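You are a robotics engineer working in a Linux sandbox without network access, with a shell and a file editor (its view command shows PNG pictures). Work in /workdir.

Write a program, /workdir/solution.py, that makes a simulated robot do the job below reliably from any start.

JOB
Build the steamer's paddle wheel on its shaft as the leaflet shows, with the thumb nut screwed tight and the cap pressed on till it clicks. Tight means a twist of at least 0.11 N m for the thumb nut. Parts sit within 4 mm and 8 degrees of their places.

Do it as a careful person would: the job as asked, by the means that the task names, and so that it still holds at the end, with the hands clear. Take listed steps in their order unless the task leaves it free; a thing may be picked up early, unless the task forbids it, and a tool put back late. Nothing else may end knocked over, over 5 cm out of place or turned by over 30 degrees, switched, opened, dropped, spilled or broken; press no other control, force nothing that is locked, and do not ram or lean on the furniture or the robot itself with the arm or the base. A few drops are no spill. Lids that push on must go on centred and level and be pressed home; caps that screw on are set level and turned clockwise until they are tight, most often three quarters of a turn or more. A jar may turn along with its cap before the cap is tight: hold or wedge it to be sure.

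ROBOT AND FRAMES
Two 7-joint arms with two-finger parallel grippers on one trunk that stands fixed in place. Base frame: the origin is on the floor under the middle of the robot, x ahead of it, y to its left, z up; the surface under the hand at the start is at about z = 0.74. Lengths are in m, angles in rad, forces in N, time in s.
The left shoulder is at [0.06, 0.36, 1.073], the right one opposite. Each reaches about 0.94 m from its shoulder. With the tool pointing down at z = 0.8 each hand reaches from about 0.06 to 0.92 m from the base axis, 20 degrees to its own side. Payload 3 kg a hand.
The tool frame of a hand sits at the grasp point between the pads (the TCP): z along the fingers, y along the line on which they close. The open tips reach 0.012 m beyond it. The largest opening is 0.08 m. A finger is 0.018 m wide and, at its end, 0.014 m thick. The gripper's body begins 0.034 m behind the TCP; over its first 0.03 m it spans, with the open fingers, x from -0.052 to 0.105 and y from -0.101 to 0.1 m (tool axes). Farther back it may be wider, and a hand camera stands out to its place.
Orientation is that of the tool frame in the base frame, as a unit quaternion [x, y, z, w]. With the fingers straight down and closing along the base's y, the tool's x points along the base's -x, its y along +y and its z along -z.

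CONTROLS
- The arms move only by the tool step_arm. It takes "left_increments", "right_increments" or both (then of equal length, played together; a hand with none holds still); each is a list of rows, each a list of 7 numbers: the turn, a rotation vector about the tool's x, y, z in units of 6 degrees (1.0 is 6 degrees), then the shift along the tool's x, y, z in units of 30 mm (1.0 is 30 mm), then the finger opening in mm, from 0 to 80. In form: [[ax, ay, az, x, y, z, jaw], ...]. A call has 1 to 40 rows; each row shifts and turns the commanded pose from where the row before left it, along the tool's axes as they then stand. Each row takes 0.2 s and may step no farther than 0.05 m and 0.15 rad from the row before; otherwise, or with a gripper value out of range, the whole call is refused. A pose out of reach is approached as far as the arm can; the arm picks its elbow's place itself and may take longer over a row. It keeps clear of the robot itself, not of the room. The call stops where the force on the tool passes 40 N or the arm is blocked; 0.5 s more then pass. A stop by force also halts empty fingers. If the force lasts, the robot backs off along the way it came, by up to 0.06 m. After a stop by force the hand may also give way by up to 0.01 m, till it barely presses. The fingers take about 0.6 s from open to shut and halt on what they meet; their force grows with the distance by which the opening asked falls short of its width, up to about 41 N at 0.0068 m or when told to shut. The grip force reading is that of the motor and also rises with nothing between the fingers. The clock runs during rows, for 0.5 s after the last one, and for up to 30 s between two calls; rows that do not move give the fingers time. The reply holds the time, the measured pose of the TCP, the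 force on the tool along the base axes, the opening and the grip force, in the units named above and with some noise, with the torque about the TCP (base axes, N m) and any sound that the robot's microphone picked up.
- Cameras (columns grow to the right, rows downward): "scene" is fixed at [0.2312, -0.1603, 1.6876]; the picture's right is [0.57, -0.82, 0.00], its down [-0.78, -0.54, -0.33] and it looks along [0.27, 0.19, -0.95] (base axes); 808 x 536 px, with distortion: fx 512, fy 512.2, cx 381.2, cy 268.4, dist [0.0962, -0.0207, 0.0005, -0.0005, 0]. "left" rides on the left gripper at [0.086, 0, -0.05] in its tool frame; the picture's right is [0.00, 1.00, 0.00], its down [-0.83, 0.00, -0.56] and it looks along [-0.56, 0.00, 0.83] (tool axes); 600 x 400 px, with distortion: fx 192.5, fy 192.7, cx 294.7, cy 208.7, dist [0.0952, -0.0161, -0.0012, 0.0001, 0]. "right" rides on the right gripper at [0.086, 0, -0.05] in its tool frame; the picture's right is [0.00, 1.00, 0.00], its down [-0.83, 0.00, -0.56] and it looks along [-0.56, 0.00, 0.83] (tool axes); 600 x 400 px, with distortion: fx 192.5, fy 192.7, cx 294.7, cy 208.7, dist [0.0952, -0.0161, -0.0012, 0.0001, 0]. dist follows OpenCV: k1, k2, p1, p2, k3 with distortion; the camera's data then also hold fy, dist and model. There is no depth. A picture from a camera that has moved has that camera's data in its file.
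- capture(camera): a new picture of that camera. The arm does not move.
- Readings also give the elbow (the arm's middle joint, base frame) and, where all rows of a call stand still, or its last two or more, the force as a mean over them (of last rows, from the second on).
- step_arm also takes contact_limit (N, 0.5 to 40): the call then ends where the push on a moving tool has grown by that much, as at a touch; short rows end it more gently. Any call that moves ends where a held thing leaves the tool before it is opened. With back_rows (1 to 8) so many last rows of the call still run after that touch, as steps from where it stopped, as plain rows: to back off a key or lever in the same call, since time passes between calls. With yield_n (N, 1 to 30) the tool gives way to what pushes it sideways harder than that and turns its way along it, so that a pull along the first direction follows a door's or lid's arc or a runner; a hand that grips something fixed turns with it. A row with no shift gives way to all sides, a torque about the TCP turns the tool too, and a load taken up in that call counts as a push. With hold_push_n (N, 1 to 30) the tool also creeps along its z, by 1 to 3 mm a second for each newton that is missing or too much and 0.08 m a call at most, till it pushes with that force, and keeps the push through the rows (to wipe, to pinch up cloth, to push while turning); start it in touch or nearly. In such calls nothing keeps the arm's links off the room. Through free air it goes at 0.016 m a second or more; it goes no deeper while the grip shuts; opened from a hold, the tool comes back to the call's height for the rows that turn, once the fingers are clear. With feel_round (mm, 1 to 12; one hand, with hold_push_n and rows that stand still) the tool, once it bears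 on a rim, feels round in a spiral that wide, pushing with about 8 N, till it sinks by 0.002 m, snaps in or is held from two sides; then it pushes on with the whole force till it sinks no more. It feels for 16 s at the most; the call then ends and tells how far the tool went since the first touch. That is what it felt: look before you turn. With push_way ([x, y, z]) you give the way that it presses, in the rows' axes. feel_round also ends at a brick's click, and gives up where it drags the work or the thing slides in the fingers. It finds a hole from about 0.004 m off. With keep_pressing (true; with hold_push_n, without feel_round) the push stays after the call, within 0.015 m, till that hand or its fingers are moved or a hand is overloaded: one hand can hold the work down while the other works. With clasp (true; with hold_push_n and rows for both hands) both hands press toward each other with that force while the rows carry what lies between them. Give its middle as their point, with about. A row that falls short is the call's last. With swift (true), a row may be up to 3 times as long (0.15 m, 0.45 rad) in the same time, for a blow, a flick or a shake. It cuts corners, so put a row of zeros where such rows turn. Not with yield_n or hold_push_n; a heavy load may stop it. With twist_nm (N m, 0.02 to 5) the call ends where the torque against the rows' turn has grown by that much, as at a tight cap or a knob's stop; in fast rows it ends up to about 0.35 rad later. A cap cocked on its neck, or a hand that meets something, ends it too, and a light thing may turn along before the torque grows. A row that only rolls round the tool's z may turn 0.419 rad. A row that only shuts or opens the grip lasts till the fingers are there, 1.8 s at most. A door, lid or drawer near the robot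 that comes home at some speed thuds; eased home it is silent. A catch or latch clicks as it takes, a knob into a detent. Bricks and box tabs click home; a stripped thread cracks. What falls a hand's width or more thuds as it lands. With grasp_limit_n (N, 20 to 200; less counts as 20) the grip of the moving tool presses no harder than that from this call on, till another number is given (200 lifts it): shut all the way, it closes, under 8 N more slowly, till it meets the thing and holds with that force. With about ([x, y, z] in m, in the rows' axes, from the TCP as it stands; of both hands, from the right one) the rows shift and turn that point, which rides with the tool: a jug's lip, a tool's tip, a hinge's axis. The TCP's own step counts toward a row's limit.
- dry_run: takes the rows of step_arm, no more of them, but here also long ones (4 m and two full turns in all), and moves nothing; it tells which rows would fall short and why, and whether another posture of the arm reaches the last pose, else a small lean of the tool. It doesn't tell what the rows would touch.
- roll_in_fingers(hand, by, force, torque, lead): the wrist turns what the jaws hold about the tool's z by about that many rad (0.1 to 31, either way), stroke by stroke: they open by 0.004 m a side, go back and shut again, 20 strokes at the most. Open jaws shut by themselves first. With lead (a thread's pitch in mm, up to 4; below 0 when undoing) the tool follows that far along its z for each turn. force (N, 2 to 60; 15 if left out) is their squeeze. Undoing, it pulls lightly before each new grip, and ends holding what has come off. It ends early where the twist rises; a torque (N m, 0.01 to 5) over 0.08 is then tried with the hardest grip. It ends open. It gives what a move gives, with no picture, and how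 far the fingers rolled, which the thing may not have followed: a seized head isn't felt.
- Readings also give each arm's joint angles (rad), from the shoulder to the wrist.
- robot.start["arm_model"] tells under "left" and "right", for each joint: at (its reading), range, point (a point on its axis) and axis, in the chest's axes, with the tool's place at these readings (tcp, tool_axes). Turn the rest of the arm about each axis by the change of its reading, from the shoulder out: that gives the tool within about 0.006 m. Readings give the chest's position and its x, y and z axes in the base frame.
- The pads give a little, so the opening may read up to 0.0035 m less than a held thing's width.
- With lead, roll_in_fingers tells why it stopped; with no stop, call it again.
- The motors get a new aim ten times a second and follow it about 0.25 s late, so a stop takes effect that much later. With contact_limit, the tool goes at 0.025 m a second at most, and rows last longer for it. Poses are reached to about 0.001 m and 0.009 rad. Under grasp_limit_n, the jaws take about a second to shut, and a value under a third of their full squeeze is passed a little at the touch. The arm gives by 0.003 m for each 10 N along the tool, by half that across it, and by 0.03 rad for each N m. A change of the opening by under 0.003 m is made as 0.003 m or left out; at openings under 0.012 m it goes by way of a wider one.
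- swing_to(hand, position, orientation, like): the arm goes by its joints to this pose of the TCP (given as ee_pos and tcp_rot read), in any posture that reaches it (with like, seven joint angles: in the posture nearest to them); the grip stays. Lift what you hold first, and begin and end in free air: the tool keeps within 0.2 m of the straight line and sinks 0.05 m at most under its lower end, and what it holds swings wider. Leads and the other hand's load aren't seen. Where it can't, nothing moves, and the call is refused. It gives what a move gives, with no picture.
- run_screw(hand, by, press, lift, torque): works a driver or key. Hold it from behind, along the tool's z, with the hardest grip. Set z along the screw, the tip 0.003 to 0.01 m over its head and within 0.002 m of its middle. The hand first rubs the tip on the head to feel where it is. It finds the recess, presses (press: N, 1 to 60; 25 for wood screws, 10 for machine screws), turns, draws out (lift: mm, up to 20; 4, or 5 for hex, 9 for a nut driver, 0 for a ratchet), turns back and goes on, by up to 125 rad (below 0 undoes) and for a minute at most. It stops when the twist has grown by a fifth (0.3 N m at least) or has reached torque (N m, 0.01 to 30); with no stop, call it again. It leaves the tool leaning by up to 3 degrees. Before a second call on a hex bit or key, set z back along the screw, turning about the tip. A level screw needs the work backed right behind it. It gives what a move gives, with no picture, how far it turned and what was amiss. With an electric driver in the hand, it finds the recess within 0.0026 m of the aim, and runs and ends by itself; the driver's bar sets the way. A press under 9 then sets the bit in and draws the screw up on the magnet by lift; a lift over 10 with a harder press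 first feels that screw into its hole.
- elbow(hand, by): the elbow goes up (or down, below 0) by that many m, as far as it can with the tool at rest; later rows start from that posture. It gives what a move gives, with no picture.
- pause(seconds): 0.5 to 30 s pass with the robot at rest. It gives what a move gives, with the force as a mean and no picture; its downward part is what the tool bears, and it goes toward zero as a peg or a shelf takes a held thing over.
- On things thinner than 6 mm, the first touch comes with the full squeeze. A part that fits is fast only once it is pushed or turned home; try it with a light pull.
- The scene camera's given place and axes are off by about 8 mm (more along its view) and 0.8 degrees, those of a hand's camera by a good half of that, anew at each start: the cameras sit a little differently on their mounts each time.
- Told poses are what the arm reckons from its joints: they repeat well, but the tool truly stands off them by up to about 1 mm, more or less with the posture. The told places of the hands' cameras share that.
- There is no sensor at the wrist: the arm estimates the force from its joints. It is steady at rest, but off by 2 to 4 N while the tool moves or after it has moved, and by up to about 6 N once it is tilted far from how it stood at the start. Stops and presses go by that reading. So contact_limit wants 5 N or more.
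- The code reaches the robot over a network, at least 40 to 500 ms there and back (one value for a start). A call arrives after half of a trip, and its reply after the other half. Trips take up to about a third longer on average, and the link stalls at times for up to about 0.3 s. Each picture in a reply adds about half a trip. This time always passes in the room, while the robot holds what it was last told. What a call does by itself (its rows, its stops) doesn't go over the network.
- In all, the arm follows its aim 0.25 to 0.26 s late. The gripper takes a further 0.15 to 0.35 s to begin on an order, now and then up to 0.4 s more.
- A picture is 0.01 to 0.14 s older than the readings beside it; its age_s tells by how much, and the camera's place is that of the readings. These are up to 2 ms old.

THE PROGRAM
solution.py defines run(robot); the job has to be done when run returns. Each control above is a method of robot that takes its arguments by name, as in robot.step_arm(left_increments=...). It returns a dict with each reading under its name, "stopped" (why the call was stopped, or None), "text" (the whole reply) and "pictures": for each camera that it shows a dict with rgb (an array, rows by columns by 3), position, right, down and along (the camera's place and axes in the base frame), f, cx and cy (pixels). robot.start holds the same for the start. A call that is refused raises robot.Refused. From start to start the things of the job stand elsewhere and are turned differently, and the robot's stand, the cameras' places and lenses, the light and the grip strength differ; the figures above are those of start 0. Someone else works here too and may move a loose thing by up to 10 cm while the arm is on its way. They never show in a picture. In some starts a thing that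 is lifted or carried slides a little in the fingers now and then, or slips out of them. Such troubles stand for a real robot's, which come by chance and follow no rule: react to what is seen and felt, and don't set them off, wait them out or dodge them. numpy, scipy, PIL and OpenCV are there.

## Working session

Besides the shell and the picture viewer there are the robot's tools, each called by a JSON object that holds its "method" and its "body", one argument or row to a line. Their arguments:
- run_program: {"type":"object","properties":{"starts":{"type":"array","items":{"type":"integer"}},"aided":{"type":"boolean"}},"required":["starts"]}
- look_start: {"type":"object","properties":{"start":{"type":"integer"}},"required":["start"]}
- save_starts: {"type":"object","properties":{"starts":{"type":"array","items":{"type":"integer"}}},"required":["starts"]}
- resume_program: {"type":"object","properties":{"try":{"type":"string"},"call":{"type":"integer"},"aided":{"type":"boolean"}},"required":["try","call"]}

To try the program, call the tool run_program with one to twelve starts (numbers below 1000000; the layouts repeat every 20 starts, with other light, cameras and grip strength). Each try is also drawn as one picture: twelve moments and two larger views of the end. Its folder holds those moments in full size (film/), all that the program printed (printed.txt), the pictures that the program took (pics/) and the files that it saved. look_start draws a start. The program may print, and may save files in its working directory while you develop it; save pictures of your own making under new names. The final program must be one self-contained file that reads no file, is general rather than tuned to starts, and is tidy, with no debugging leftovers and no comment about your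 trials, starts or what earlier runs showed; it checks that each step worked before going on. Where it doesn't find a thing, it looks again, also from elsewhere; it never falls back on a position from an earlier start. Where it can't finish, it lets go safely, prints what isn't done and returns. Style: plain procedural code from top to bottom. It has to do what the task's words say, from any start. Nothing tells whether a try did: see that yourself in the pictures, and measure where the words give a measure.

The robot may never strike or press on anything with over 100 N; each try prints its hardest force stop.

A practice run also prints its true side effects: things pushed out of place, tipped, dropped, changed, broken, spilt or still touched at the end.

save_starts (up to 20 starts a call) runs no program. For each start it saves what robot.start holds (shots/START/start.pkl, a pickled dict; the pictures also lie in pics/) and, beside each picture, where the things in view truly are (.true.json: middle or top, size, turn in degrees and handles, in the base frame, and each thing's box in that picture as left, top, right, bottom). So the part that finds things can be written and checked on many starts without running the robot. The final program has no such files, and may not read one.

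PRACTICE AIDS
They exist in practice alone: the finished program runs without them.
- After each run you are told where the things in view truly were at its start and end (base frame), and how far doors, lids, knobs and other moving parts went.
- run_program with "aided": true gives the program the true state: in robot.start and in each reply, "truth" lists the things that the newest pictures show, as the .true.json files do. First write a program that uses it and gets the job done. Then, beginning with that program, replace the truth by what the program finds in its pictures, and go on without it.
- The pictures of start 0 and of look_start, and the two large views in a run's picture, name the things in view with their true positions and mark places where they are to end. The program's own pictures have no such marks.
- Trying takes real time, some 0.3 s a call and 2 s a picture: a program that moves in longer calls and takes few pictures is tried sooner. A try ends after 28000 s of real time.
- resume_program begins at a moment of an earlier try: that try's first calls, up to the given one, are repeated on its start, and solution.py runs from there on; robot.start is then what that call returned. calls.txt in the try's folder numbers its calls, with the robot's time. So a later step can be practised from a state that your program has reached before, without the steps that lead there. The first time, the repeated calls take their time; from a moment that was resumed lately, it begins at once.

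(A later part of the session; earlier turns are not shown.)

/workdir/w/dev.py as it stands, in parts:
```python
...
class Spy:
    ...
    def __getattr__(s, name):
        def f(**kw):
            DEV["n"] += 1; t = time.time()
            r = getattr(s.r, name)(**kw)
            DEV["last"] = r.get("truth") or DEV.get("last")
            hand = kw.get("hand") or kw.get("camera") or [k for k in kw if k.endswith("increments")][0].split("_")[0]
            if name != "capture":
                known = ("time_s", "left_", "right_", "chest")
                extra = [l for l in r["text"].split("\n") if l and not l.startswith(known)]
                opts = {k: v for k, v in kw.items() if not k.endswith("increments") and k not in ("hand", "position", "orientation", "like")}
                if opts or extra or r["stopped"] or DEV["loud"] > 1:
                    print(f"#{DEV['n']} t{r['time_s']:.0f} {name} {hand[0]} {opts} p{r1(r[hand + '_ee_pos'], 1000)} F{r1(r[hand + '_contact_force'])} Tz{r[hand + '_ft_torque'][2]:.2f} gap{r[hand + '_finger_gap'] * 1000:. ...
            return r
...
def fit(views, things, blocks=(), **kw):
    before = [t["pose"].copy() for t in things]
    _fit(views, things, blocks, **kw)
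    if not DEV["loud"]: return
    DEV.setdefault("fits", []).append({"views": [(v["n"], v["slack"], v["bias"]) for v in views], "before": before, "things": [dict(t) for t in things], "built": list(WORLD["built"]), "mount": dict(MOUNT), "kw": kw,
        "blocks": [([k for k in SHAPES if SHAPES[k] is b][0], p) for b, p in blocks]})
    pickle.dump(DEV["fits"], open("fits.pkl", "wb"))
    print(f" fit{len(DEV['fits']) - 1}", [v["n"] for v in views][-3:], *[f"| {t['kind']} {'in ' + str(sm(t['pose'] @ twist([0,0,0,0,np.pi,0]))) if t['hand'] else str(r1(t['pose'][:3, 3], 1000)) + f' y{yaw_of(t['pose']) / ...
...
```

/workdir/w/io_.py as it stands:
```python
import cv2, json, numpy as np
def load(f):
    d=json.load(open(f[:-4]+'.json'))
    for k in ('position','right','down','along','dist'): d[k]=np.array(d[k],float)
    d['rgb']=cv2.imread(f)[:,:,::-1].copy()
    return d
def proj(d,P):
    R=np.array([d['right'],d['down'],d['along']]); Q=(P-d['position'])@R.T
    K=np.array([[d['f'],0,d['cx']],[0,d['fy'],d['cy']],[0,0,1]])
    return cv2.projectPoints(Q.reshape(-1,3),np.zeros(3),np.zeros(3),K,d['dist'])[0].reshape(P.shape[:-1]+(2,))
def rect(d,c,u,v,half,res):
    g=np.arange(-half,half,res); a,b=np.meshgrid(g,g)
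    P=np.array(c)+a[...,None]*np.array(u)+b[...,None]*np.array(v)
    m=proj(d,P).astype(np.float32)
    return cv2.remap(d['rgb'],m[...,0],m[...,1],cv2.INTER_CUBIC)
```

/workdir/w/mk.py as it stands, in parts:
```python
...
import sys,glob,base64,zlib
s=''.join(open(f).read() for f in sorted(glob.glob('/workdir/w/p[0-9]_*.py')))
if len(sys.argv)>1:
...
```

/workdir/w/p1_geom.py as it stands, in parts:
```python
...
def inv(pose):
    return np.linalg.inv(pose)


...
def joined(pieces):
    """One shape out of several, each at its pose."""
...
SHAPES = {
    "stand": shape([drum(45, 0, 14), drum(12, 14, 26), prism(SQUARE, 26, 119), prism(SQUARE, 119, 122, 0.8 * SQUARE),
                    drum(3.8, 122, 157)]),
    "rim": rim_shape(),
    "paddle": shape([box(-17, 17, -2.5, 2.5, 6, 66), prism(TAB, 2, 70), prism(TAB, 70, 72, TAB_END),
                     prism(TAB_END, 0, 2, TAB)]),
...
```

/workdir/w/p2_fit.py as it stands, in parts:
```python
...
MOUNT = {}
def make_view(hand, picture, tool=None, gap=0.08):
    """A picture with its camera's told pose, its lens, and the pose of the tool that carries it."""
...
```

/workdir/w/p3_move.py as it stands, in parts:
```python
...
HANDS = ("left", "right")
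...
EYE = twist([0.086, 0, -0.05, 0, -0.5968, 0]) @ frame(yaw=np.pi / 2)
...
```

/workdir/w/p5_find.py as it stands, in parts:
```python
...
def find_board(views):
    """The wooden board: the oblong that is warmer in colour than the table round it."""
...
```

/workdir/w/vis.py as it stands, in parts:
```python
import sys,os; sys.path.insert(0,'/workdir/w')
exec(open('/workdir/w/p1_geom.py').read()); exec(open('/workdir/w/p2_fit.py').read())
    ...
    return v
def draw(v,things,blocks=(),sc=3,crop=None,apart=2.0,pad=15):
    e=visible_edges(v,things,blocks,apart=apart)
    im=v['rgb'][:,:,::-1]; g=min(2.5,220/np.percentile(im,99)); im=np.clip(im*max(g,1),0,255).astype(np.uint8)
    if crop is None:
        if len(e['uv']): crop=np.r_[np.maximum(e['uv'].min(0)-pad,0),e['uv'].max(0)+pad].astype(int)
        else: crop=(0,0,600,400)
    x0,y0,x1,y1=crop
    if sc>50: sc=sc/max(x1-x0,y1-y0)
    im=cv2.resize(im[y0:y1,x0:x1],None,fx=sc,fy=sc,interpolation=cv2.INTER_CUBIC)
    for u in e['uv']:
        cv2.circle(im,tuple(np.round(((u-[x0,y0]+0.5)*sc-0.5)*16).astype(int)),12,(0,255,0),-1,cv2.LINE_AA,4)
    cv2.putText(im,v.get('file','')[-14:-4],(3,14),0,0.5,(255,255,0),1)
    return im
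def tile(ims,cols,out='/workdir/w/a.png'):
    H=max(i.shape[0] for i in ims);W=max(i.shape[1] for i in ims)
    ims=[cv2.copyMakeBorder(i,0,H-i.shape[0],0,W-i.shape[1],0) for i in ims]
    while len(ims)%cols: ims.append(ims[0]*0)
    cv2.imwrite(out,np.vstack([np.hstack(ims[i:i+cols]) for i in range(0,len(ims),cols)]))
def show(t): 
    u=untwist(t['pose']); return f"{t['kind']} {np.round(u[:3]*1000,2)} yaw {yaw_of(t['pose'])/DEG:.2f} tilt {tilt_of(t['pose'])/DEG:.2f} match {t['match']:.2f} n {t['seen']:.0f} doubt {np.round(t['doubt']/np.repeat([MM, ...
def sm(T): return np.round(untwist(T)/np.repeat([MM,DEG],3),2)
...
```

{"method": "run_program", "body": {
  "starts": [0],
  "aided": true
}}

```text
start 0: the program ran to its end; ended at 78 s after 66 calls; force stops 0; side effects: none; picture: runs/009_start0/film.png
truly, at the start (base frame, m): wheel shaft stand middle [0.503, 0.006, 0.827], turned -46.0 degrees; wheel rim middle [0.465, 0.251, 0.758], turned -93.0 degrees; wheel rim middle [0.608, 0.236, 0.758], turned -83.0 degrees; spacer sleeve middle [0.514, 0.104, 0.773], turned 153.0 degrees; paddle board middle [0.432, -0.166, 0.787], turned -93.0 degrees; paddle board middle [0.492, -0.169, 0.787], turned -93.0 degrees; paddle board middle [0.552, -0.172, 0.787], turned -93.0 degrees; paddle board middle [0.612, -0.175, 0.787], turned -93.0 degrees; paddle board middle [0.429, -0.238, 0.787], turned -93.0 degrees; paddle board middle [0.489, -0.241, 0.787], turned -93.0 degrees; paddle board middle [0.549, -0.244, 0.787], turned -93.0 degrees; paddle board middle [0.609, -0.247, 0.787], turned -93.0 degrees; belt pulley middle [0.652, 0.051, 0.755], turned 119.0 degrees; thrust collar middle [0.398, 0.072, 0.754], turned -35.0 degrees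; thumb nut middle [0.614, -0.131, 0.756], turned -5.0 degrees; shaft cap middle [0.582, 0.128, 0.757], turned -81.0 degrees
truly, at the end (base frame, m): wheel shaft stand middle [0.503, 0.006, 0.827], turned -45.0 degrees; wheel rim middle [0.503, 0.006, 0.784], turned -135.0 degrees; wheel rim middle [0.608, 0.236, 0.758], turned -83.0 degrees; spacer sleeve middle [0.503, 0.006, 0.817], turned -165.0 degrees; paddle board middle [0.492, -0.169, 0.787], turned -93.0 degrees; paddle board middle [0.552, -0.172, 0.787], turned -93.0 degrees; paddle board middle [0.612, -0.175, 0.787], turned -93.0 degrees; paddle board middle [0.489, -0.241, 0.787], turned -93.0 degrees; paddle board middle [0.549, -0.244, 0.787], turned -93.0 degrees; paddle board middle [0.609, -0.247, 0.787], turned -93.0 degrees; belt pulley middle [0.652, 0.051, 0.755], turned 119.0 degrees; thrust collar middle [0.398, 0.072, 0.754], turned -35.0 degrees; thumb nut middle [0.614, -0.131, 0.756], turned -5.0 degrees; shaft cap middle [0.582, 0.128, 0.757], turned -81.0 degrees; paddle wheel work board middle [0.522, 0.02, 0.751], turned -93.0 degrees; paddle wheel leaflet middle [0.839, 0.086, 0.873], turned -90.0 degrees
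eve [512.3  99.6 749.2] y153.0 d[ 0.5 -0.2  0.2  0.  -0.   0. ] m0.88 n242
#52 t61 step_arm r {} p[512.5  99.4 812.9] F[-2.2  0.9 -0.6] Tz0.13 gap33.9 gf0  right joints allow a turn about the tool's z of: [2.618, -4.189]
#53 t62 step_arm r {'contact_limit': 8} p[512.5  99.2 799. ] F[-0.3  1.4 -1.1] Tz0.18 gap33.9 gf0  right joints allow a turn about the tool's z of: [2.618, -4.189]
  cam-ee r [ 0.1 -0.7  0. ]
 fit8 [51, 54] | sleeve [512.4  99.5 749.4] y153.0 d[-0.2 -0.   0.2 -0.  -0.   0. ] m0.64 n602
#55 t64 step_arm r {} p[512.5  99.3 798.9] F[ 0.2  1.3 -1.5] Tz0.21 gap21.1 gf41  right joints allow a turn about the tool's z of: [2.618, -4.189]
#56 t65 step_arm r {} p[512.4  99.3 810. ] F[ 0.5  0.  -3.9] Tz-0.10 gap21.1 gf41  right joints allow a turn about the tool's z of: [2.618, -4.189]
gap 0.0211
== saved sleeve_held at call 56 t65
#57 t66 step_arm r {} p[512.8  99.6 978.7] F[ 0.5  1.7 -2.3] Tz0.21 gap21.1 gf41  right joints allow a turn about the tool's z of: [2.618, -3.84]
#59 t69 step_arm r {} p[503.2   0.3 981.1] F[-0.6  2.2 -1.3] Tz0.03 gap21.1 gf41  right joints allow a turn about the tool's z of: [2.967, -2.793]
  cam-ee r [ 0.2 -0.8  0.2]
 fit9 [60] | wheel [504.1   0.7 751. ] y-46.1 d[ 0.6 -0.4  1.4 -0.   0.  -1. ] m0.89 n1296 | sleeve in [  -0.    -2.2   48.8   -0.5    0.2 -108.2] d[-2.1  0.7  0.7  0.3 -0.2 -0. ] m0.52 n295
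#61 t71 step_arm r {} p[501.7   0.6 961.5] F[0.6 0.9 0.5] Tz0.06 gap21.1 gf41  right joints allow a turn about the tool's z of: [2.967, -2.967]
  cam-ee r [-0.2 -1.   0.1]
 fit10 [60, 62] | wheel [504.2   0.2 752. ] y-46.0 d[ 0.4 -0.3  1.  -0.   0.   0. ] m0.91 n2696 | sleeve in [   1.1   -2.3   47.7   -0.5    0.2 -108.2] d[ 0.2  1.1  1.1  0.  -0.1 -0. ] m0.75 n591
#63 t76 step_arm r {'contact_limit': 7} p[502.2   1.5 873.1] F[ 0.9  0.7 -0.9] Tz0.11 gap21.1 gf40  right joints allow a turn about the tool's z of: [3.491, -3.491]
#64 t77 step_arm r {} p[502.2   1.5 873.1] F[ 0.8  0.8 -0.8] Tz0.13 gap34.2 gf0  right joints allow a turn about the tool's z of: [3.491, -3.491]
#65 t78 step_arm r {} p[503.    1.4 913.2] F[-1.   1.  -3.3] Tz-0.04 gap34.2 gf0  right joints allow a turn about the tool's z of: [3.491, -2.967]
  cam-ee r [ 0.1 -1.1  0.1]
 fit11 [66] | wheel [504.5  -0.5 752.8] y-46.1 d[ 0.8 -0.3  0.8 -0.   0.  -0.1] m0.87 n1858 | sleeve [504.2   0.4 794.9] y-166.0 d[-0.  -0.2 -0.1  0.3 -0.4 -0. ] m0.89 n98
[(array([503.,   6., 817.]), -165.0, 0)] [(array([503.,   6., 827.]), -45.0, 0)]
== saved sleeve at call 66 t78
```

```bash
cd /workdir; sed -i 's/known = ("time_s", "left_", "right_", "chest")/known = ("time_s", "left_", "right_", "chest", "left joints allow", "right joints allow")/' w/dev.py; sed -e 's/[a-z]* joints allow.*//' runs/009_start0/printed.txt | cut -c1-260 | head -70; ls runs/009_start0
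```

```text
#2 t2 step_arm r {} p[ 596.4 -220.  1061.4] F[ 1.3  0.4 -2.2] Tz0.11 gap80.0 gf0  
  cam-ee r [ 0.5 -0.5  0.1]
#5 t5 step_arm l {} p[ 596.2  279.5 1062. ] F[ 0.8  0.2 -0.2] Tz-0.32 gap80.0 gf0  
  cam-ee l [-0.5  0.8  0.3]
 fit0 [3, 6] | board [514.2  22.5 749. ] y-3.1 d[-3.8  0.3 -0.  -0.  -0.  -0.1] m0.59 n1611
#8 t9 step_arm l {} p[ 360.7  420.9 1050.1] F[ 0.4 -0.2 -0.5] Tz0.00 gap80.0 gf0  
#10 t11 step_arm r {} p[ 544.8 -149.8  953.3] F[ 1.4  0.4 -1.6] Tz0.23 gap80.0 gf0  
  cam-ee r [ 0.2 -0.5  0.1]
#13 t14 step_arm r {} p[490.3 -83.5 944.5] F[ 0.2  0.5 -1.6] Tz0.18 gap80.0 gf0  
  cam-ee r [ 0.1 -1.   0.2]
#16 t18 step_arm r {} p[ 507.1 -158.6  952. ] F[-0.8  1.7 -0.7] Tz-0.02 gap80.0 gf0  
  cam-ee r [ 0.1 -0.5  0.3]
#19 t22 step_arm r {} p[ 360.6 -419.8 1050.2] F[-0.2  1.2 -2. ] Tz0.06 gap80.0 gf0  
#21 t25 step_arm l {} p[563.2 190.2 953.7] F[0.5 0.9 1.3] Tz-0.12 gap80.0 gf0  
  cam-ee l [-0.   0.7  0. ]
#24 t28 step_arm l {} p[495.9 129.5 944.8] F[-0.2 -1.3  0.3] Tz-0.17 gap80.0 gf0  
  cam-ee l [-0.1  0.8  0.1]
#27 t32 step_arm l {} p[525.2 205.9 951.7] F[ 0.2 -1.2  1.2] Tz-0.14 gap80.0 gf0  
  cam-ee l [-0.3  0.8  0.2]
 fit1 [22, 25, 28] | board [520.2  18.8 749. ] y-3.3 d[ 6.2 -3.4  0.   0.  -0.  -0.1] m0.83 n5502
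[array([  1.9,   0.5, -10. ,   0.1,  -0.7,   0.5]), array([ 1.8, -6. , -0.3, -0. , -0.7,  0.3])] [array([-0.4, -0.1,  0. ]), array([0.1, 0. , 0.1]), array([0.1, 0.3, 0.6]), array([ 0.9, -0.4,  0.3]), array([-0.6,  0.2, -0.9]), array([ 0.1,  0. , -0.1]), array(
15 [  13.1 -225.     2. ]
== saved survey at call 28 t32
(np.float64(0.00011518536015269132), 'right', np.float64(1.8325957145940461), 0)
#30 t36 step_arm l {} p[ 360.1  419.9 1049.8] F[ 0.3 -0.1  0.7] Tz-0.13 gap80.0 gf0  
#32 t41 step_arm r {} p[465.3 251.8 819.6] F[ 0.  -0.4 -1.6] Tz0.05 gap36.8 gf0  
  cam-ee r [ 0.1 -1.5 -0.5]
 fit2 [33] | rim [468.2 245.1 752.9] y-93.5 d[ 2.8 -0.4  3.9 -0.   0.   1. ] m0.89 n3318
#34 t42 step_arm r {} p[467.7 245.1 788.8] F[-1.3 -0.4 -2.5] Tz0.06 gap36.8 gf0  
#35 t44 step_arm r {'contact_limit': 8} p[468.8 245.2 772.2] F[1.2 1.  0.1] Tz0.14 gap36.8 gf0  
  cam-ee r [-0.1 -1.3 -0.4]
 fit3 [33, 36] | rim [468.9 244.5 752.8] y-93.4 d[ 0.5  0.7 -0.1 -0.   0.   0. ] m0.84 n6828
#37 t46 step_arm r {} p[468.5 245.1 772.4] F[-1.   1.4 -0.4] Tz0.13 gap25.0 gf41  
#38 t47 step_arm r {} p[468.3 244.4 784.3] F[-0.1  1.2 -3.9] Tz-0.03 gap25.0 gf41  
gap 0.025
== saved rim_held at call 38 t47
#39 t48 step_arm r {} p[468.6 244.4 948.3] F[-0.1  1.2 -2.7] Tz0.18 gap25.0 gf41  
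#41 t51 step_arm r {} p[502.7   7.2 950.4] F[ 0.   2.7 -1.2] Tz0.22 gap25.0 gf41  
  cam-ee r [ 0.1 -0.9  0.1]
 fit4 [42] | wheel [502.1   0.2 749.3] y-46.8 d[ 0.5 -0.6  0.3  0.  -0.  -0.8] m0.70 n314 | rim in [  -0.1   -1.2   19.9    1.7    0.9 -160.1] d[-1.   0.9 -0.4  0.5  1.  -1.2] m0.35 n3500
#43 t53 step_arm r {} p[501.9   1.4 931.3] F[-1.1  2.  -0.7] Tz0.32 gap25.0 gf41  
  cam-ee r [ 0.3 -0.7  0.3]
 fit5 [42, 44] | wheel [502.2  -0.1 749.6] y-46.9 d[ 0.3 -0.2  0.3  0.  -0.  -0.1] m0.68 n628 | rim in [  -0.    -1.3   20.     1.7    1.  -160. ] d[ 0.   0.2 -0.   0.1 -0.  -0.1] m0.36 n6977
#45 t54 step_arm r {'contact_limit': 7} p[501.6   1.3 928.8] F[-1.8  0.1 -0.2] Tz0.31 gap25.0 gf40 stopped in row 2 (right hand): the force on the tool changed by as much as was asked; the commanded pose now lies on the row's line, as far along as the tool got
#46 t55 step_arm r {} p[501.7   1.4 928.7] F[-1.6  0.4 -0.3] Tz0.32 gap36.8 gf0  
#47 t56 step_arm r {} p[501.3   1.2 968.7] F[-0.3  0.6 -2.7] Tz0.04 gap36.8 gf0  
  cam-ee r [-0.3 -0.9  0.3]
 fit6 [48] | wheel [502.5   0.1 749.6] y-47.1 d[ 0.1  0.4  0.1  0.  -0.  -0.2] m0.83 n225 | rim [502.3   0.2 778.5] y-136.0 d[-0.3 -0.1 -2.1 -0.5 -0.1  0.9] m0.93 n1201
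[(array([503.,   6., 784.]), -135.0, 0), (array([608., 236., 758.]), -83.0, 0)] [(array([503.,   6., 827.]), -45.0, 0)]
== saved rim at call 48 t56
(np.float64(0.01901235955979599), 'right', np.float64(0.7853981633974483), 0)
#50 t60 step_arm r {} p[514.3 104.  848.4] F[-0.1  1.9 -0.5] Tz0.14 gap33.9 gf0  
  cam-ee r [-0.  -0.7 -0.1]
 fit7 [51] | sleeve [512.3  99.6 749.2] y153.0 d[ 0.5 -0.2  0.2  0.  -0.   0. ] m0.88 n242
#52 t61 step_arm r {} p[512.5  99.4 812.9] F[-2.2  0.9 -0.6] Tz0.13 gap33.9 gf0  
#53 t62 step_arm r {'contact_limit': 8} p[512.5  99.2 799. ] F[-0.3  1.4 -1.1] Tz0.18 gap33.9 gf0  
  cam-ee r [ 0.1 -0.7  0. ]
 fit8 [51, 54] | sleeve [512.4  99.5 749.4] y153.0 d[-0.2 -0.   0.2 -0.  -0.   0. ] m0.64 n602
#55 t64 step_arm r {} p[512.5  99.3 798.9] F[ 0.2  1.3 -1.5] Tz0.21 gap21.1 gf41  
#56 t65 step_arm r {} p[512.4  99.3 810. ] F[ 0.5  0.  -3.9] Tz-0.10 gap21.1 gf41  
gap 0.0211
== saved sleeve_held at call 56 t65
#57 t66 step_arm r {} p[512.8  99.6 978.7] F[ 0.5  1.7 -2.3] Tz0.21 gap21.1 gf41  
#59 t69 step_arm r {} p[503.2   0.3 981.1] F[-0.6  2.2 -1.3] Tz0.03 gap21.1 gf41  
  cam-ee r [ 0.2 -0.8  0.2]
 fit9 [60] | wheel [504.1   0.7 751. ] y-46.1 d[ 0.6 -0.4  1.4 -0.   0.  -1. ] m0.89 n1296 | sleeve in [  -0.    -2.2   48.8   -0.5    0.2 -108.2] d[-2.1  0.7  0.7  0.3 -0.2 -0. ] m0.52 n295
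#61 t71 step_arm r {} p[501.7   0.6 961.5] F[0.6 0.9 0.5] Tz0.06 gap21.1 gf41  
  cam-ee r [-0.2 -1.   0.1]
 fit10 [60, 62] | wheel [504.2   0.2 752. ] y-46.0 d[ 0.4 -0.3  1.  -0.   0.   0. ] m0.91 n2696 | sleeve in [   1.1   -2.3   47.7   -0.5    0.2 -108.2] d[ 0.2  1.1  1.1  0.  -0.1 -0. ] m0.75 n591
#63 t76 step_arm r {'contact_limit': 7} p[502.2   1.5 873.1] F[ 0.9  0.7 -0.9] Tz0.11 gap21.1 gf40  
calls.txt
film
film.png
fits.pkl
pics
printed.txt
solution.py
state_rim.pkl
state_rim_held.pkl
state_sleeve.pkl
state_sleeve_held.pkl
state_survey.pkl
views.pkl
```

View /workdir/runs/009_start0/film.png

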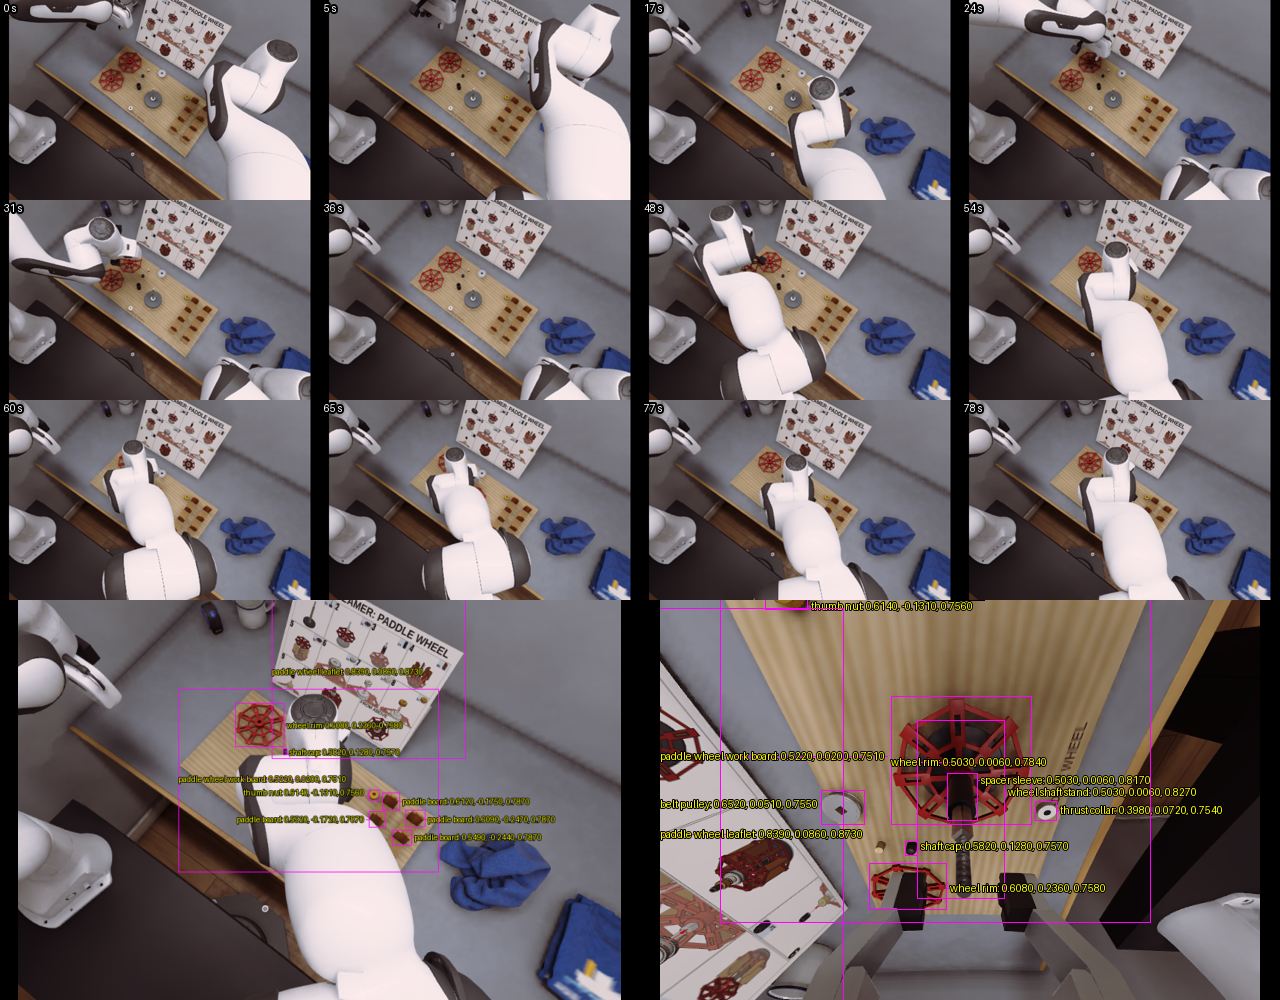

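```bash
cd /workdir; cat > w/off.py <<'E'
"""offline access to a run"""
import sys,os,glob,pickle,time,json; sys.path.insert(0,'/workdir/w')
for _f in sorted(glob.glob('/workdir/w/p[0-9]_*.py')): exec(open(_f).read())
from io_ import load
_s=open('/workdir/w/vis.py').read(); exec(_s[_s.index('def draw('):])
def rundir(r): return glob.glob(f'/workdir/runs/{int(r):03d}_*')[0] if not str(r).count('_') else f'/workdir/runs/{r}'
def views_of(r):
    d=rundir(r); out={}
    for m in pickle.load(open(d+'/views.pkl','rb')):
        f=f"{d}/pics/{m['n']:03d}_{m['hand']}.png"
        if not os.path.exists(f): continue
        v=make_view(m['hand'],load(f),m['tool'],m['gap']); v['cam']=v['told']; v['told']=m['told']; v['file']=f; v['n']=m['n']; out[m['n']]=v
    return out
def redo(r,k,V=None):
    V=V or views_of(r); f=pickle.load(open(rundir(r)+'/fits.pkl','rb'))[k]
    MOUNT.clear(); MOUNT.update(f['mount'])
    if f['built']: SHAPES['wheel']=joined(f['built'])
    vs=[dict(V[n],slack=s,bias=b) for n,s,b in f['views']]
    return vs,f['things'],[(SHAPES[k],p) for k,p in f['blocks']],f
def mounts(): return [sm(EYE@MOUNT[h]@inv(EYE)) for h in HANDS if h in MOUNT]
E
cat > w/t8.py <<'E'
from off import *
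vs,T,B,f=redo(9,1)
tile([draw(v,T,B,sc=1,crop=(0,0,600,400)) for v in vs],3)
for i in range(4):
    fit(vs,T,reaches=(10,6,3,2),mount=(4,0.5)); print(show(T[0]),mounts())
print([sm(v['slack'])[:3] for v in vs])
E
python3 w/t8.py
```

```text
Traceback (most recent call last):
  File "/workdir/w/t8.py", line 2, in <module>
    vs,T,B,f=redo(9,1)
             ~~~~^^^^^
  File "/workdir/w/off.py", line 18, in redo
    vs=[dict(V[n],slack=s,bias=b) for n,s,b in f['views']]
             ~^^^
KeyError: 11
```

View /workdir/w/a.png

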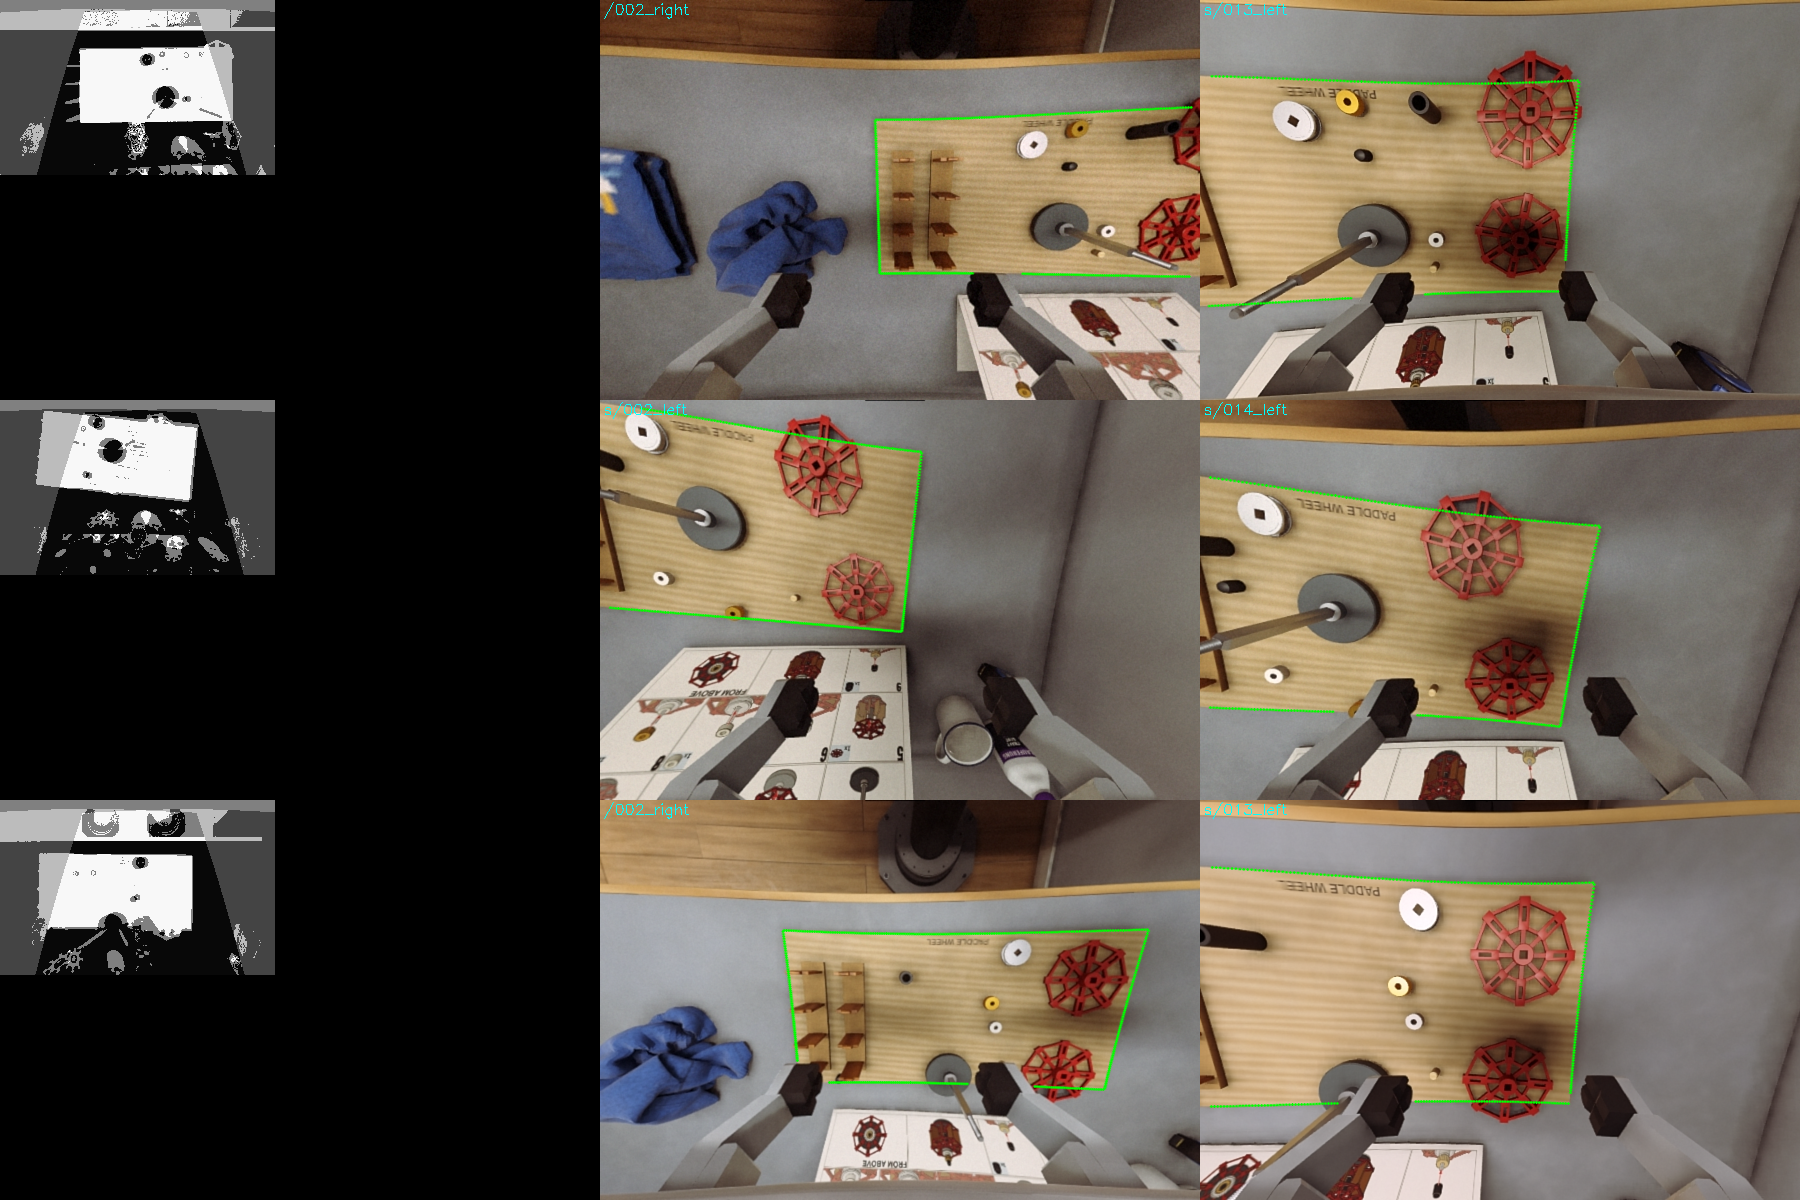

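```bash
cd /workdir; ls runs/009_start0/pics/*.png | xargs -n1 basename | tr '\n' ' '; sed -n 1,30p runs/009_start0/calls.txt | tr '\n' ';'; python3 -c "
import pickle;print([m['n'] for m in pickle.load(open('runs/009_start0/views.pkl','rb'))])"
```

```text
000_left.png 000_right.png 000_scene.png 003_right.png 006_left.png 013_right.png 016_right.png 020_right.png 026_left.png 029_left.png 033_left.png 039_right.png 043_right.png 050_right.png 052_right.png 057_right.png 061_right.png 064_right.png 071_right.png 074_right.png 079_right.png 1 1.6 s swing_to;2 2.4 s step_arm;3 2.5 s capture;4 4.1 s swing_to;5 5.0 s step_arm;6 5.1 s capture;7 8.0 s swing_to;8 8.8 s step_arm;9 10.1 s swing_to;10 10.9 s step_arm;11 11.0 s capture;12 13.1 s swing_to;13 14.0 s step_arm;14 14.1 s capture;15 16.7 s swing_to;16 17.5 s step_arm;17 17.6 s capture;18 20.7 s swing_to;19 21.6 s step_arm;20 24.3 s swing_to;21 25.1 s step_arm;22 25.2 s capture;23 27.4 s swing_to;24 28.2 s step_arm;25 28.3 s capture;26 31.0 s swing_to;27 31.8 s step_arm;28 31.9 s capture;29 35.5 s swing_to;30 36.3 s step_arm;[3, 6, 11, 14, 17, 22, 25, 28, 33, 36, 42, 44, 48, 51, 54, 60, 62, 66]
```

```bash
cd /workdir; python3 - <<'E'
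s=open('w/off.py').read()
s=s.replace('''    for m in pickle.load(open(d+'/views.pkl','rb')):
        f=f"{d}/pics/{m['n']:03d}_{m['hand']}.png"
        if not os.path.exists(f): continue
''','''    F=sorted([f for f in glob.glob(d+'/pics/*.png') if '/000_' not in f and 'scene' not in f],key=lambda f:int(os.path.basename(f).split('_')[0]))
    for m,f in list(zip(pickle.load(open(d+'/views.pkl','rb'))[::-1],F[::-1]))[::-1]:
        assert m['hand'] in f
''')
s=s.replace("v['file']=f;","v['file']=f\"      {m['n']}{m['hand'][0]}.png\"; v['path']=f;")
open('w/off.py','w').write(s)
E
python3 w/t8.py
```

```text
board [521.22  19.6  749.  ] yaw -2.94 tilt 0.00 match 0.93 n 5440 doubt [0.16 0.15 0.29 0.   0.   0.05] [array([  2.28,   0.68, -10.02,   0.18,  -0.74,   0.18]), array([-3.96, -2.73,  0.56,  0.42, -0.21, -0.09])]
board [521.18  19.39 748.96] yaw -2.96 tilt 0.00 match 0.95 n 5410 doubt [0.16 0.15 0.29 0.   0.   0.05] [array([  2.16,   0.65, -10.  ,   0.18,  -0.74,   0.21]), array([-6.04, -3.52,  2.28,  0.25,  0.08, -0.08])]
board [521.17  19.38 748.92] yaw -2.97 tilt 0.00 match 0.96 n 5404 doubt [0.16 0.15 0.29 0.   0.   0.05] [array([ 2.13,  0.65, -9.93,  0.18, -0.74,  0.21]), array([-6.34, -3.52,  2.59,  0.24,  0.11, -0.07])]
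board [521.17  19.38 748.87] yaw -2.97 tilt 0.00 match 0.96 n 5410 doubt [0.16 0.15 0.29 0.   0.   0.05] [array([ 2.14,  0.65, -9.91,  0.18, -0.74,  0.21]), array([-6.41, -3.5 ,  2.64,  0.24,  0.12, -0.07])]
[array([-0.33,  0.17,  0.21]), array([ 0.28, -0.07,  0.06]), array([-0.09, -0.11, -0.26]), array([ 0.19, -0.08,  0.03]), array([0.23, 0.02, 0.01]), array([0.23, 0.13, 0.08]), array([-0.17,  0.2 ,  0.43]), array([-0.34, -0.27, -0.56])]
```

View /workdir/w/a.png

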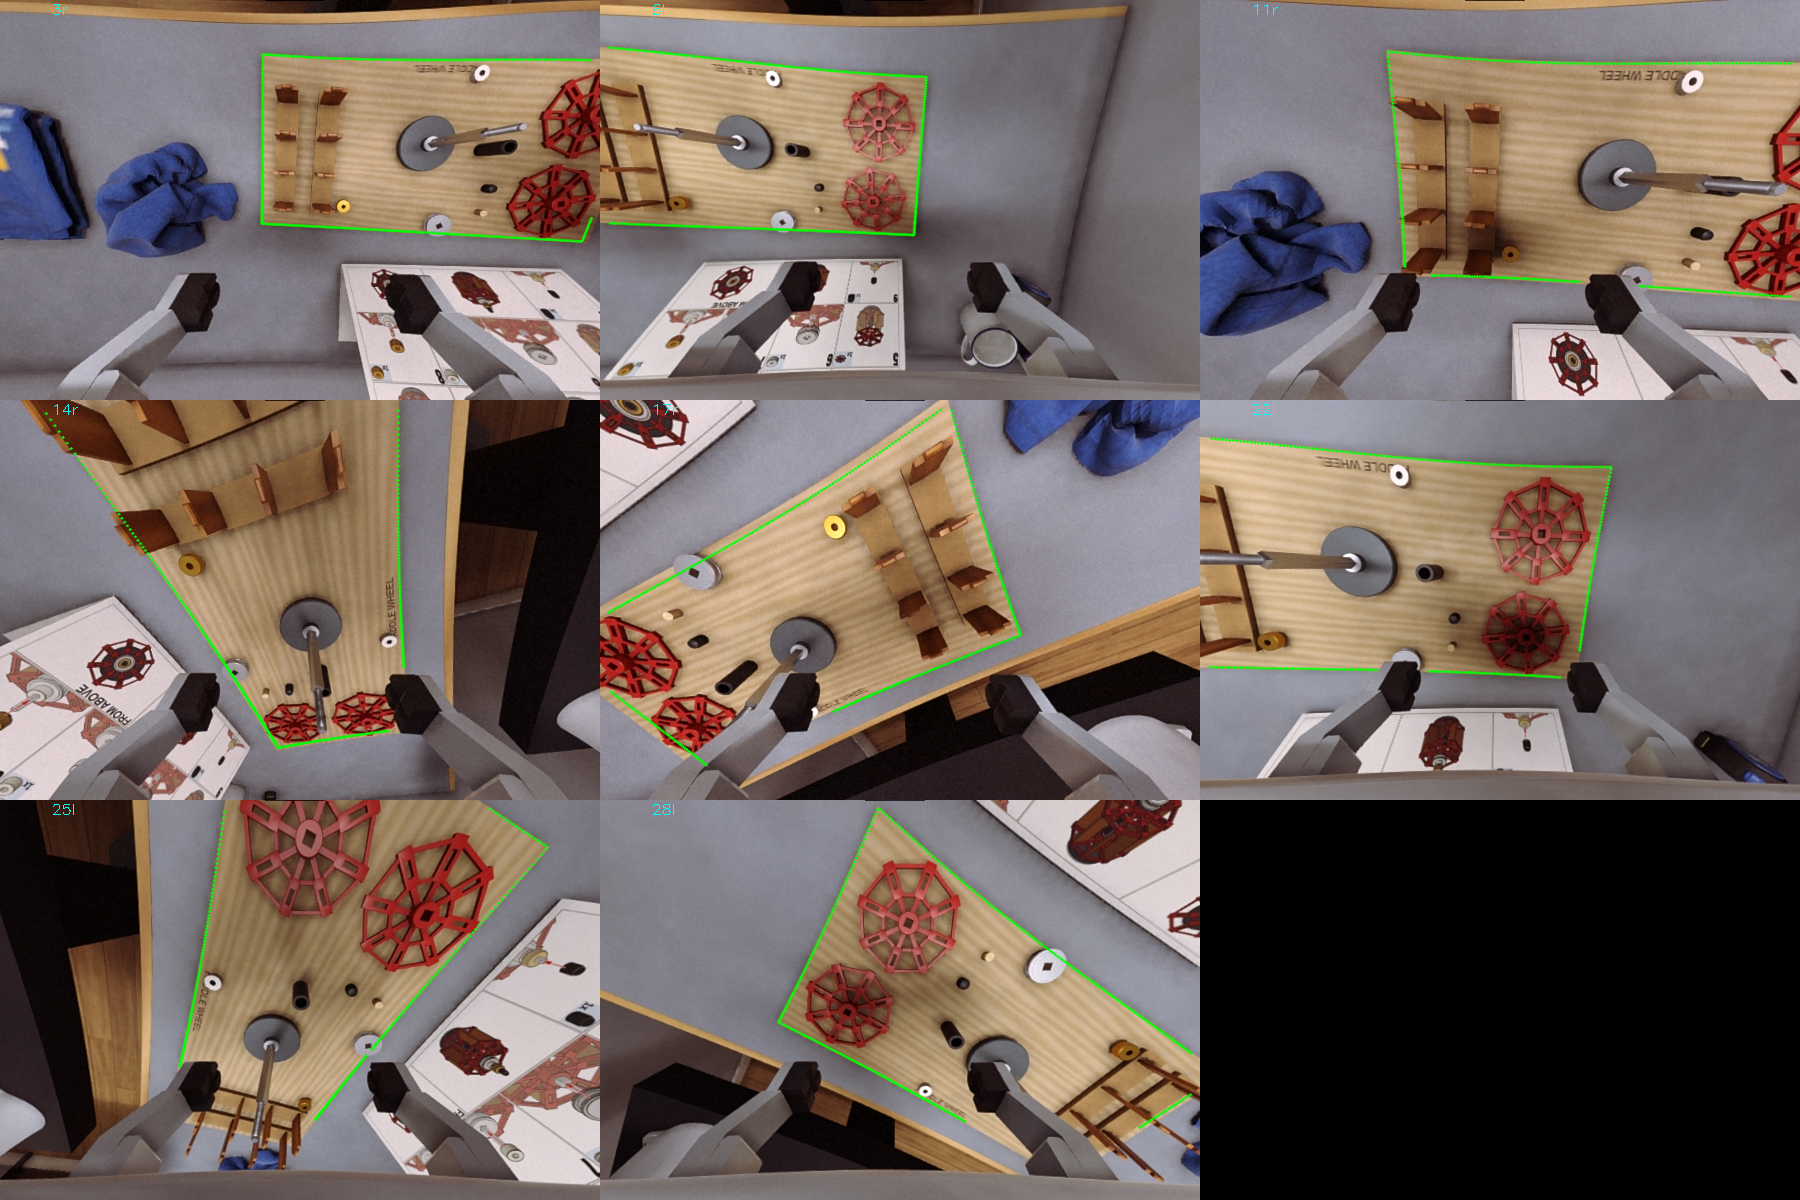

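```bash
cd /workdir; cat > w/t9.py <<'E'
from off import *
import copy
V=views_of(9); V=[V[n] for n in sorted(V)[:8]]
st=pickle.load(open('runs/009_start0/state_survey.pkl','rb'))[2]
SHAPES['wheel']=joined(st['built'])
for src in ('told','cam'):
  for hands in (HANDS,('left',),('right',)):
    MOUNT.clear(); vs=[dict(v,told=v[src]) for v in V]
    b=find_board([dict(v) for v in vs[:2]]); MOUNT.clear()
    vs=[v for v in vs if v['hand'] in hands]
    t=time.time()
    fit(vs,[b],reaches=(20,20,12,12,8,5,3,2),mount=(5,0.5),slack=(0.4,0.04))
    print(src,hands,show(b),mounts(),round(time.time()-t,1))
    T=copy.deepcopy([st['wheel']]+st['parts'])
    t=time.time()
    fit(vs,[b]+T,reaches=(3,2,1.5),mount=(2,0.3),slack=(0.4,0.04))
    print('   ',show(b),mounts(),round(time.time()-t,1)); print('   slack',np.round(np.std([sm(v['slack']) for v in vs],0),2),'mean d',np.round(np.mean([(a['pose']-c['pose'])[:3,3] for a,c in zip(T,[st['wheel']]+st['parts'])],0)*1000,2))
E
python3 w/t9.py
```

```text
told ('left', 'right') board [521.23  19.59 748.92] yaw -2.94 tilt 0.00 match 0.94 n 5267 doubt [0.2  0.2  0.3  0.   0.   0.06] [array([ 1.83,  0.94, -9.79,  0.22, -0.66,  0.18]), array([-3.7 , -2.85,  0.25,  0.4 , -0.26, -0.1 ])] 0.3
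    board [521.27  19.59 748.66] yaw -2.87 tilt 0.00 match 0.94 n 5445 doubt [0.18 0.18 0.15 0.   0.   0.05] [array([-0.19,  1.41, -7.56,  0.32, -0.39,  0.09]), array([-4.95, -3.11,  2.37,  0.38, -0.15, -0.15])] 4.8
   slack [0.6  0.3  0.35 0.07 0.09 0.05] mean d [-0.31 -0.2   0.07]
told ('left',) board [520.22  18.98 748.88] yaw -3.20 tilt 0.00 match 0.97 n 2597 doubt [0.65 0.28 0.3  0.   0.   0.19] [array([ 1.55,  0.52, -9.61,  0.16, -0.65,  0.43])] 0.2
    board [521.07  19.04 749.15] yaw -2.93 tilt 0.00 match 1.00 n 2680 doubt [0.33 0.25 0.2  0.   0.   0.09] [array([-0.37,  1.1 , -8.15,  0.29, -0.36,  0.16])] 2.4
   slack [0.11 0.15 0.13 0.02 0.02 0.01] mean d [-0.21 -0.11 -0.04]
told ('right',) board [521.85  20.31 748.96] yaw -3.11 tilt 0.00 match 0.91 n 2659 doubt [0.66 0.29 0.3  0.   0.   0.2 ] [array([-4.03, -2.94,  0.36,  0.34, -0.22,  0.06])] 0.2
    board [521.72  19.89 749.35] yaw -3.05 tilt 0.00 match 0.95 n 2744 doubt [0.36 0.25 0.18 0.   0.   0.1 ] [array([-5.14, -2.87,  2.2 ,  0.37, -0.1 ,  0.01])] 2.2
   slack [0.4  0.4  0.43 0.07 0.1  0.06] mean d [-0.16 -0.01 -0.07]
cam ('left', 'right') board [521.19  19.76 748.88] yaw -2.87 tilt 0.00 match 0.94 n 5284 doubt [0.2  0.2  0.3  0.   0.   0.06] [array([ 1.51,  0.81, -9.59,  0.25, -0.65,  0.12]), array([-4.01, -2.65,  0.66,  0.42, -0.22, -0.17])] 0.3
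    board [521.25  19.65 748.65] yaw -2.80 tilt 0.00 match 0.94 n 5455 doubt [0.18 0.18 0.15 0.   0.   0.05] [array([-0.47,  1.22, -7.4 ,  0.34, -0.39,  0.03]), array([-5.25, -2.89,  2.61,  0.39, -0.15, -0.21])] 4.9
   slack [0.36 0.37 0.34 0.07 0.09 0.05] mean d [-0.22 -0.    0.04]
cam ('left',) board [520.29  19.72 748.88] yaw -3.10 tilt 0.00 match 0.97 n 2599 doubt [0.65 0.28 0.3  0.   0.   0.19] [array([ 1.49,  0.55, -9.46,  0.19, -0.65,  0.34])] 0.2
    board [521.14  19.81 749.09] yaw -2.84 tilt 0.00 match 1.00 n 2680 doubt [0.32 0.25 0.19 0.   0.   0.09] [array([-0.47,  1.14, -8.01,  0.32, -0.35,  0.07])] 2.4
   slack [0.14 0.22 0.12 0.03 0.02 0.01] mean d [-0.19 -0.22 -0.03]
cam ('right',) board [521.94  19.76 748.96] yaw -3.07 tilt 0.00 match 0.91 n 2677 doubt [0.65 0.29 0.3  0.   0.   0.2 ] [array([-4.12, -2.97,  0.68,  0.34, -0.22,  0.02])] 0.2
    board [521.75  19.34 749.27] yaw -3.00 tilt 0.00 match 0.95 n 2751 doubt [0.36 0.25 0.18 0.   0.   0.1 ] [array([-5.22, -2.85,  2.45,  0.38, -0.11, -0.04])] 2.2
   slack [0.41 0.53 0.37 0.08 0.1  0.05] mean d [-0.04 -0.26 -0.07]
```

```bash
cd /workdir; cat > w/t10.py <<'E'
from off import *
import copy
V=views_of(9); V=[V[n] for n in sorted(V)[:8]]
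st=pickle.load(open('runs/009_start0/state_survey.pkl','rb'))[2]
SHAPES['wheel']=joined(st['built'])
b=find_board([dict(v) for v in V[:2]]); MOUNT.clear()
fit(V,[b],reaches=(20,20,12,12,8,5,3,2),mount=(5,0.5),slack=(0.4,0.04))
T=copy.deepcopy([st['wheel']]+st['parts'])
for i in range(3):
    fit(V,T,reaches=(3,2,1.5),mount=(2,0.3),slack=(0.4,0.04)); print(mounts(),np.round(np.std([sm(v['slack']) for v in V],0),2))
fit([dict(v) for v in V],[b],reaches=(3,2),slack=(.01,.001))
tile([draw(V[4],[b]+T,sc=3,crop=(150,0,450,200),apart=0),draw(V[3],[b]+T,sc=3,crop=(150,0,450,200),apart=0),draw(V[7],[b]+T,sc=3,crop=(150,0,450,200),apart=0),draw(V[2],[b]+T,sc=3,crop=(150,30,450,230),apart=0)],2)
for t in T: print(show(t)[:75])
E
python3 w/t10.py; grep -h -o '"name": "paddle wheel work board"[^}]*' runs/009_start0/*/*.json shots/*/pics/*.true.json | head -2
```

```text
[array([-0.1 ,  1.31, -7.2 ,  0.31, -0.44,  0.06]), array([-5.06, -2.98,  2.08,  0.43, -0.08, -0.12])] [0.48 0.26 0.49 0.06 0.08 0.05]
[array([-0.19,  1.28, -6.99,  0.32, -0.44,  0.06]), array([-5.22, -3.08,  2.57,  0.39, -0.1 , -0.14])] [0.48 0.27 0.46 0.06 0.08 0.05]
[array([-0.19,  1.27, -7.01,  0.32, -0.45,  0.07]), array([-5.21, -3.13,  2.69,  0.38, -0.11, -0.15])] [0.47 0.27 0.45 0.06 0.09 0.05]
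wheel [502.57   5.88 750.01] yaw -44.43 tilt 0.00 match 0.77 n 3749 doubt [
rim [464.56 250.67 748.35] yaw -92.84 tilt 0.00 match 0.85 n 6163 doubt [0.
rim [608.28 235.59 748.08] yaw -82.84 tilt 0.00 match 0.79 n 8233 doubt [0.
sleeve [513.54 103.86 749.27] yaw 160.58 tilt 0.00 match 0.83 n 719 doubt [
paddle [ 431.64 -166.3   751.28] yaw -93.37 tilt 0.00 match 0.83 n 535 doub
paddle [ 491.78 -169.43  751.52] yaw -93.22 tilt 0.00 match 0.90 n 578 doub
paddle [ 551.9  -172.38  750.69] yaw -92.73 tilt 0.00 match 0.84 n 810 doub
paddle [ 611.9  -175.36  750.94] yaw -92.18 tilt 0.00 match 0.87 n 961 doub
paddle [ 427.58 -238.55  750.4 ] yaw -93.66 tilt 0.00 match 0.83 n 357 doub
paddle [ 487.94 -241.69  750.76] yaw -93.30 tilt 0.00 match 0.85 n 296 doub
paddle [ 548.39 -244.53  750.99] yaw -92.10 tilt 0.00 match 0.73 n 424 doub
paddle [ 608.48 -247.52  750.68] yaw -92.36 tilt 0.00 match 0.83 n 660 doub
pulley [652.12  51.39 749.14] yaw 117.82 tilt 0.00 match 0.75 n 1182 doubt 
collar [397.73  71.74 749.07] yaw -35.02 tilt 0.00 match 0.80 n 629 doubt [
nut [ 614.13 -131.29  749.2 ] yaw -5.01 tilt 0.00 match 0.87 n 771 doubt [0
cap [581.77 128.95 750.1 ] yaw -81.04 tilt 0.00 match 0.62 n 371 doubt [0.2
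```

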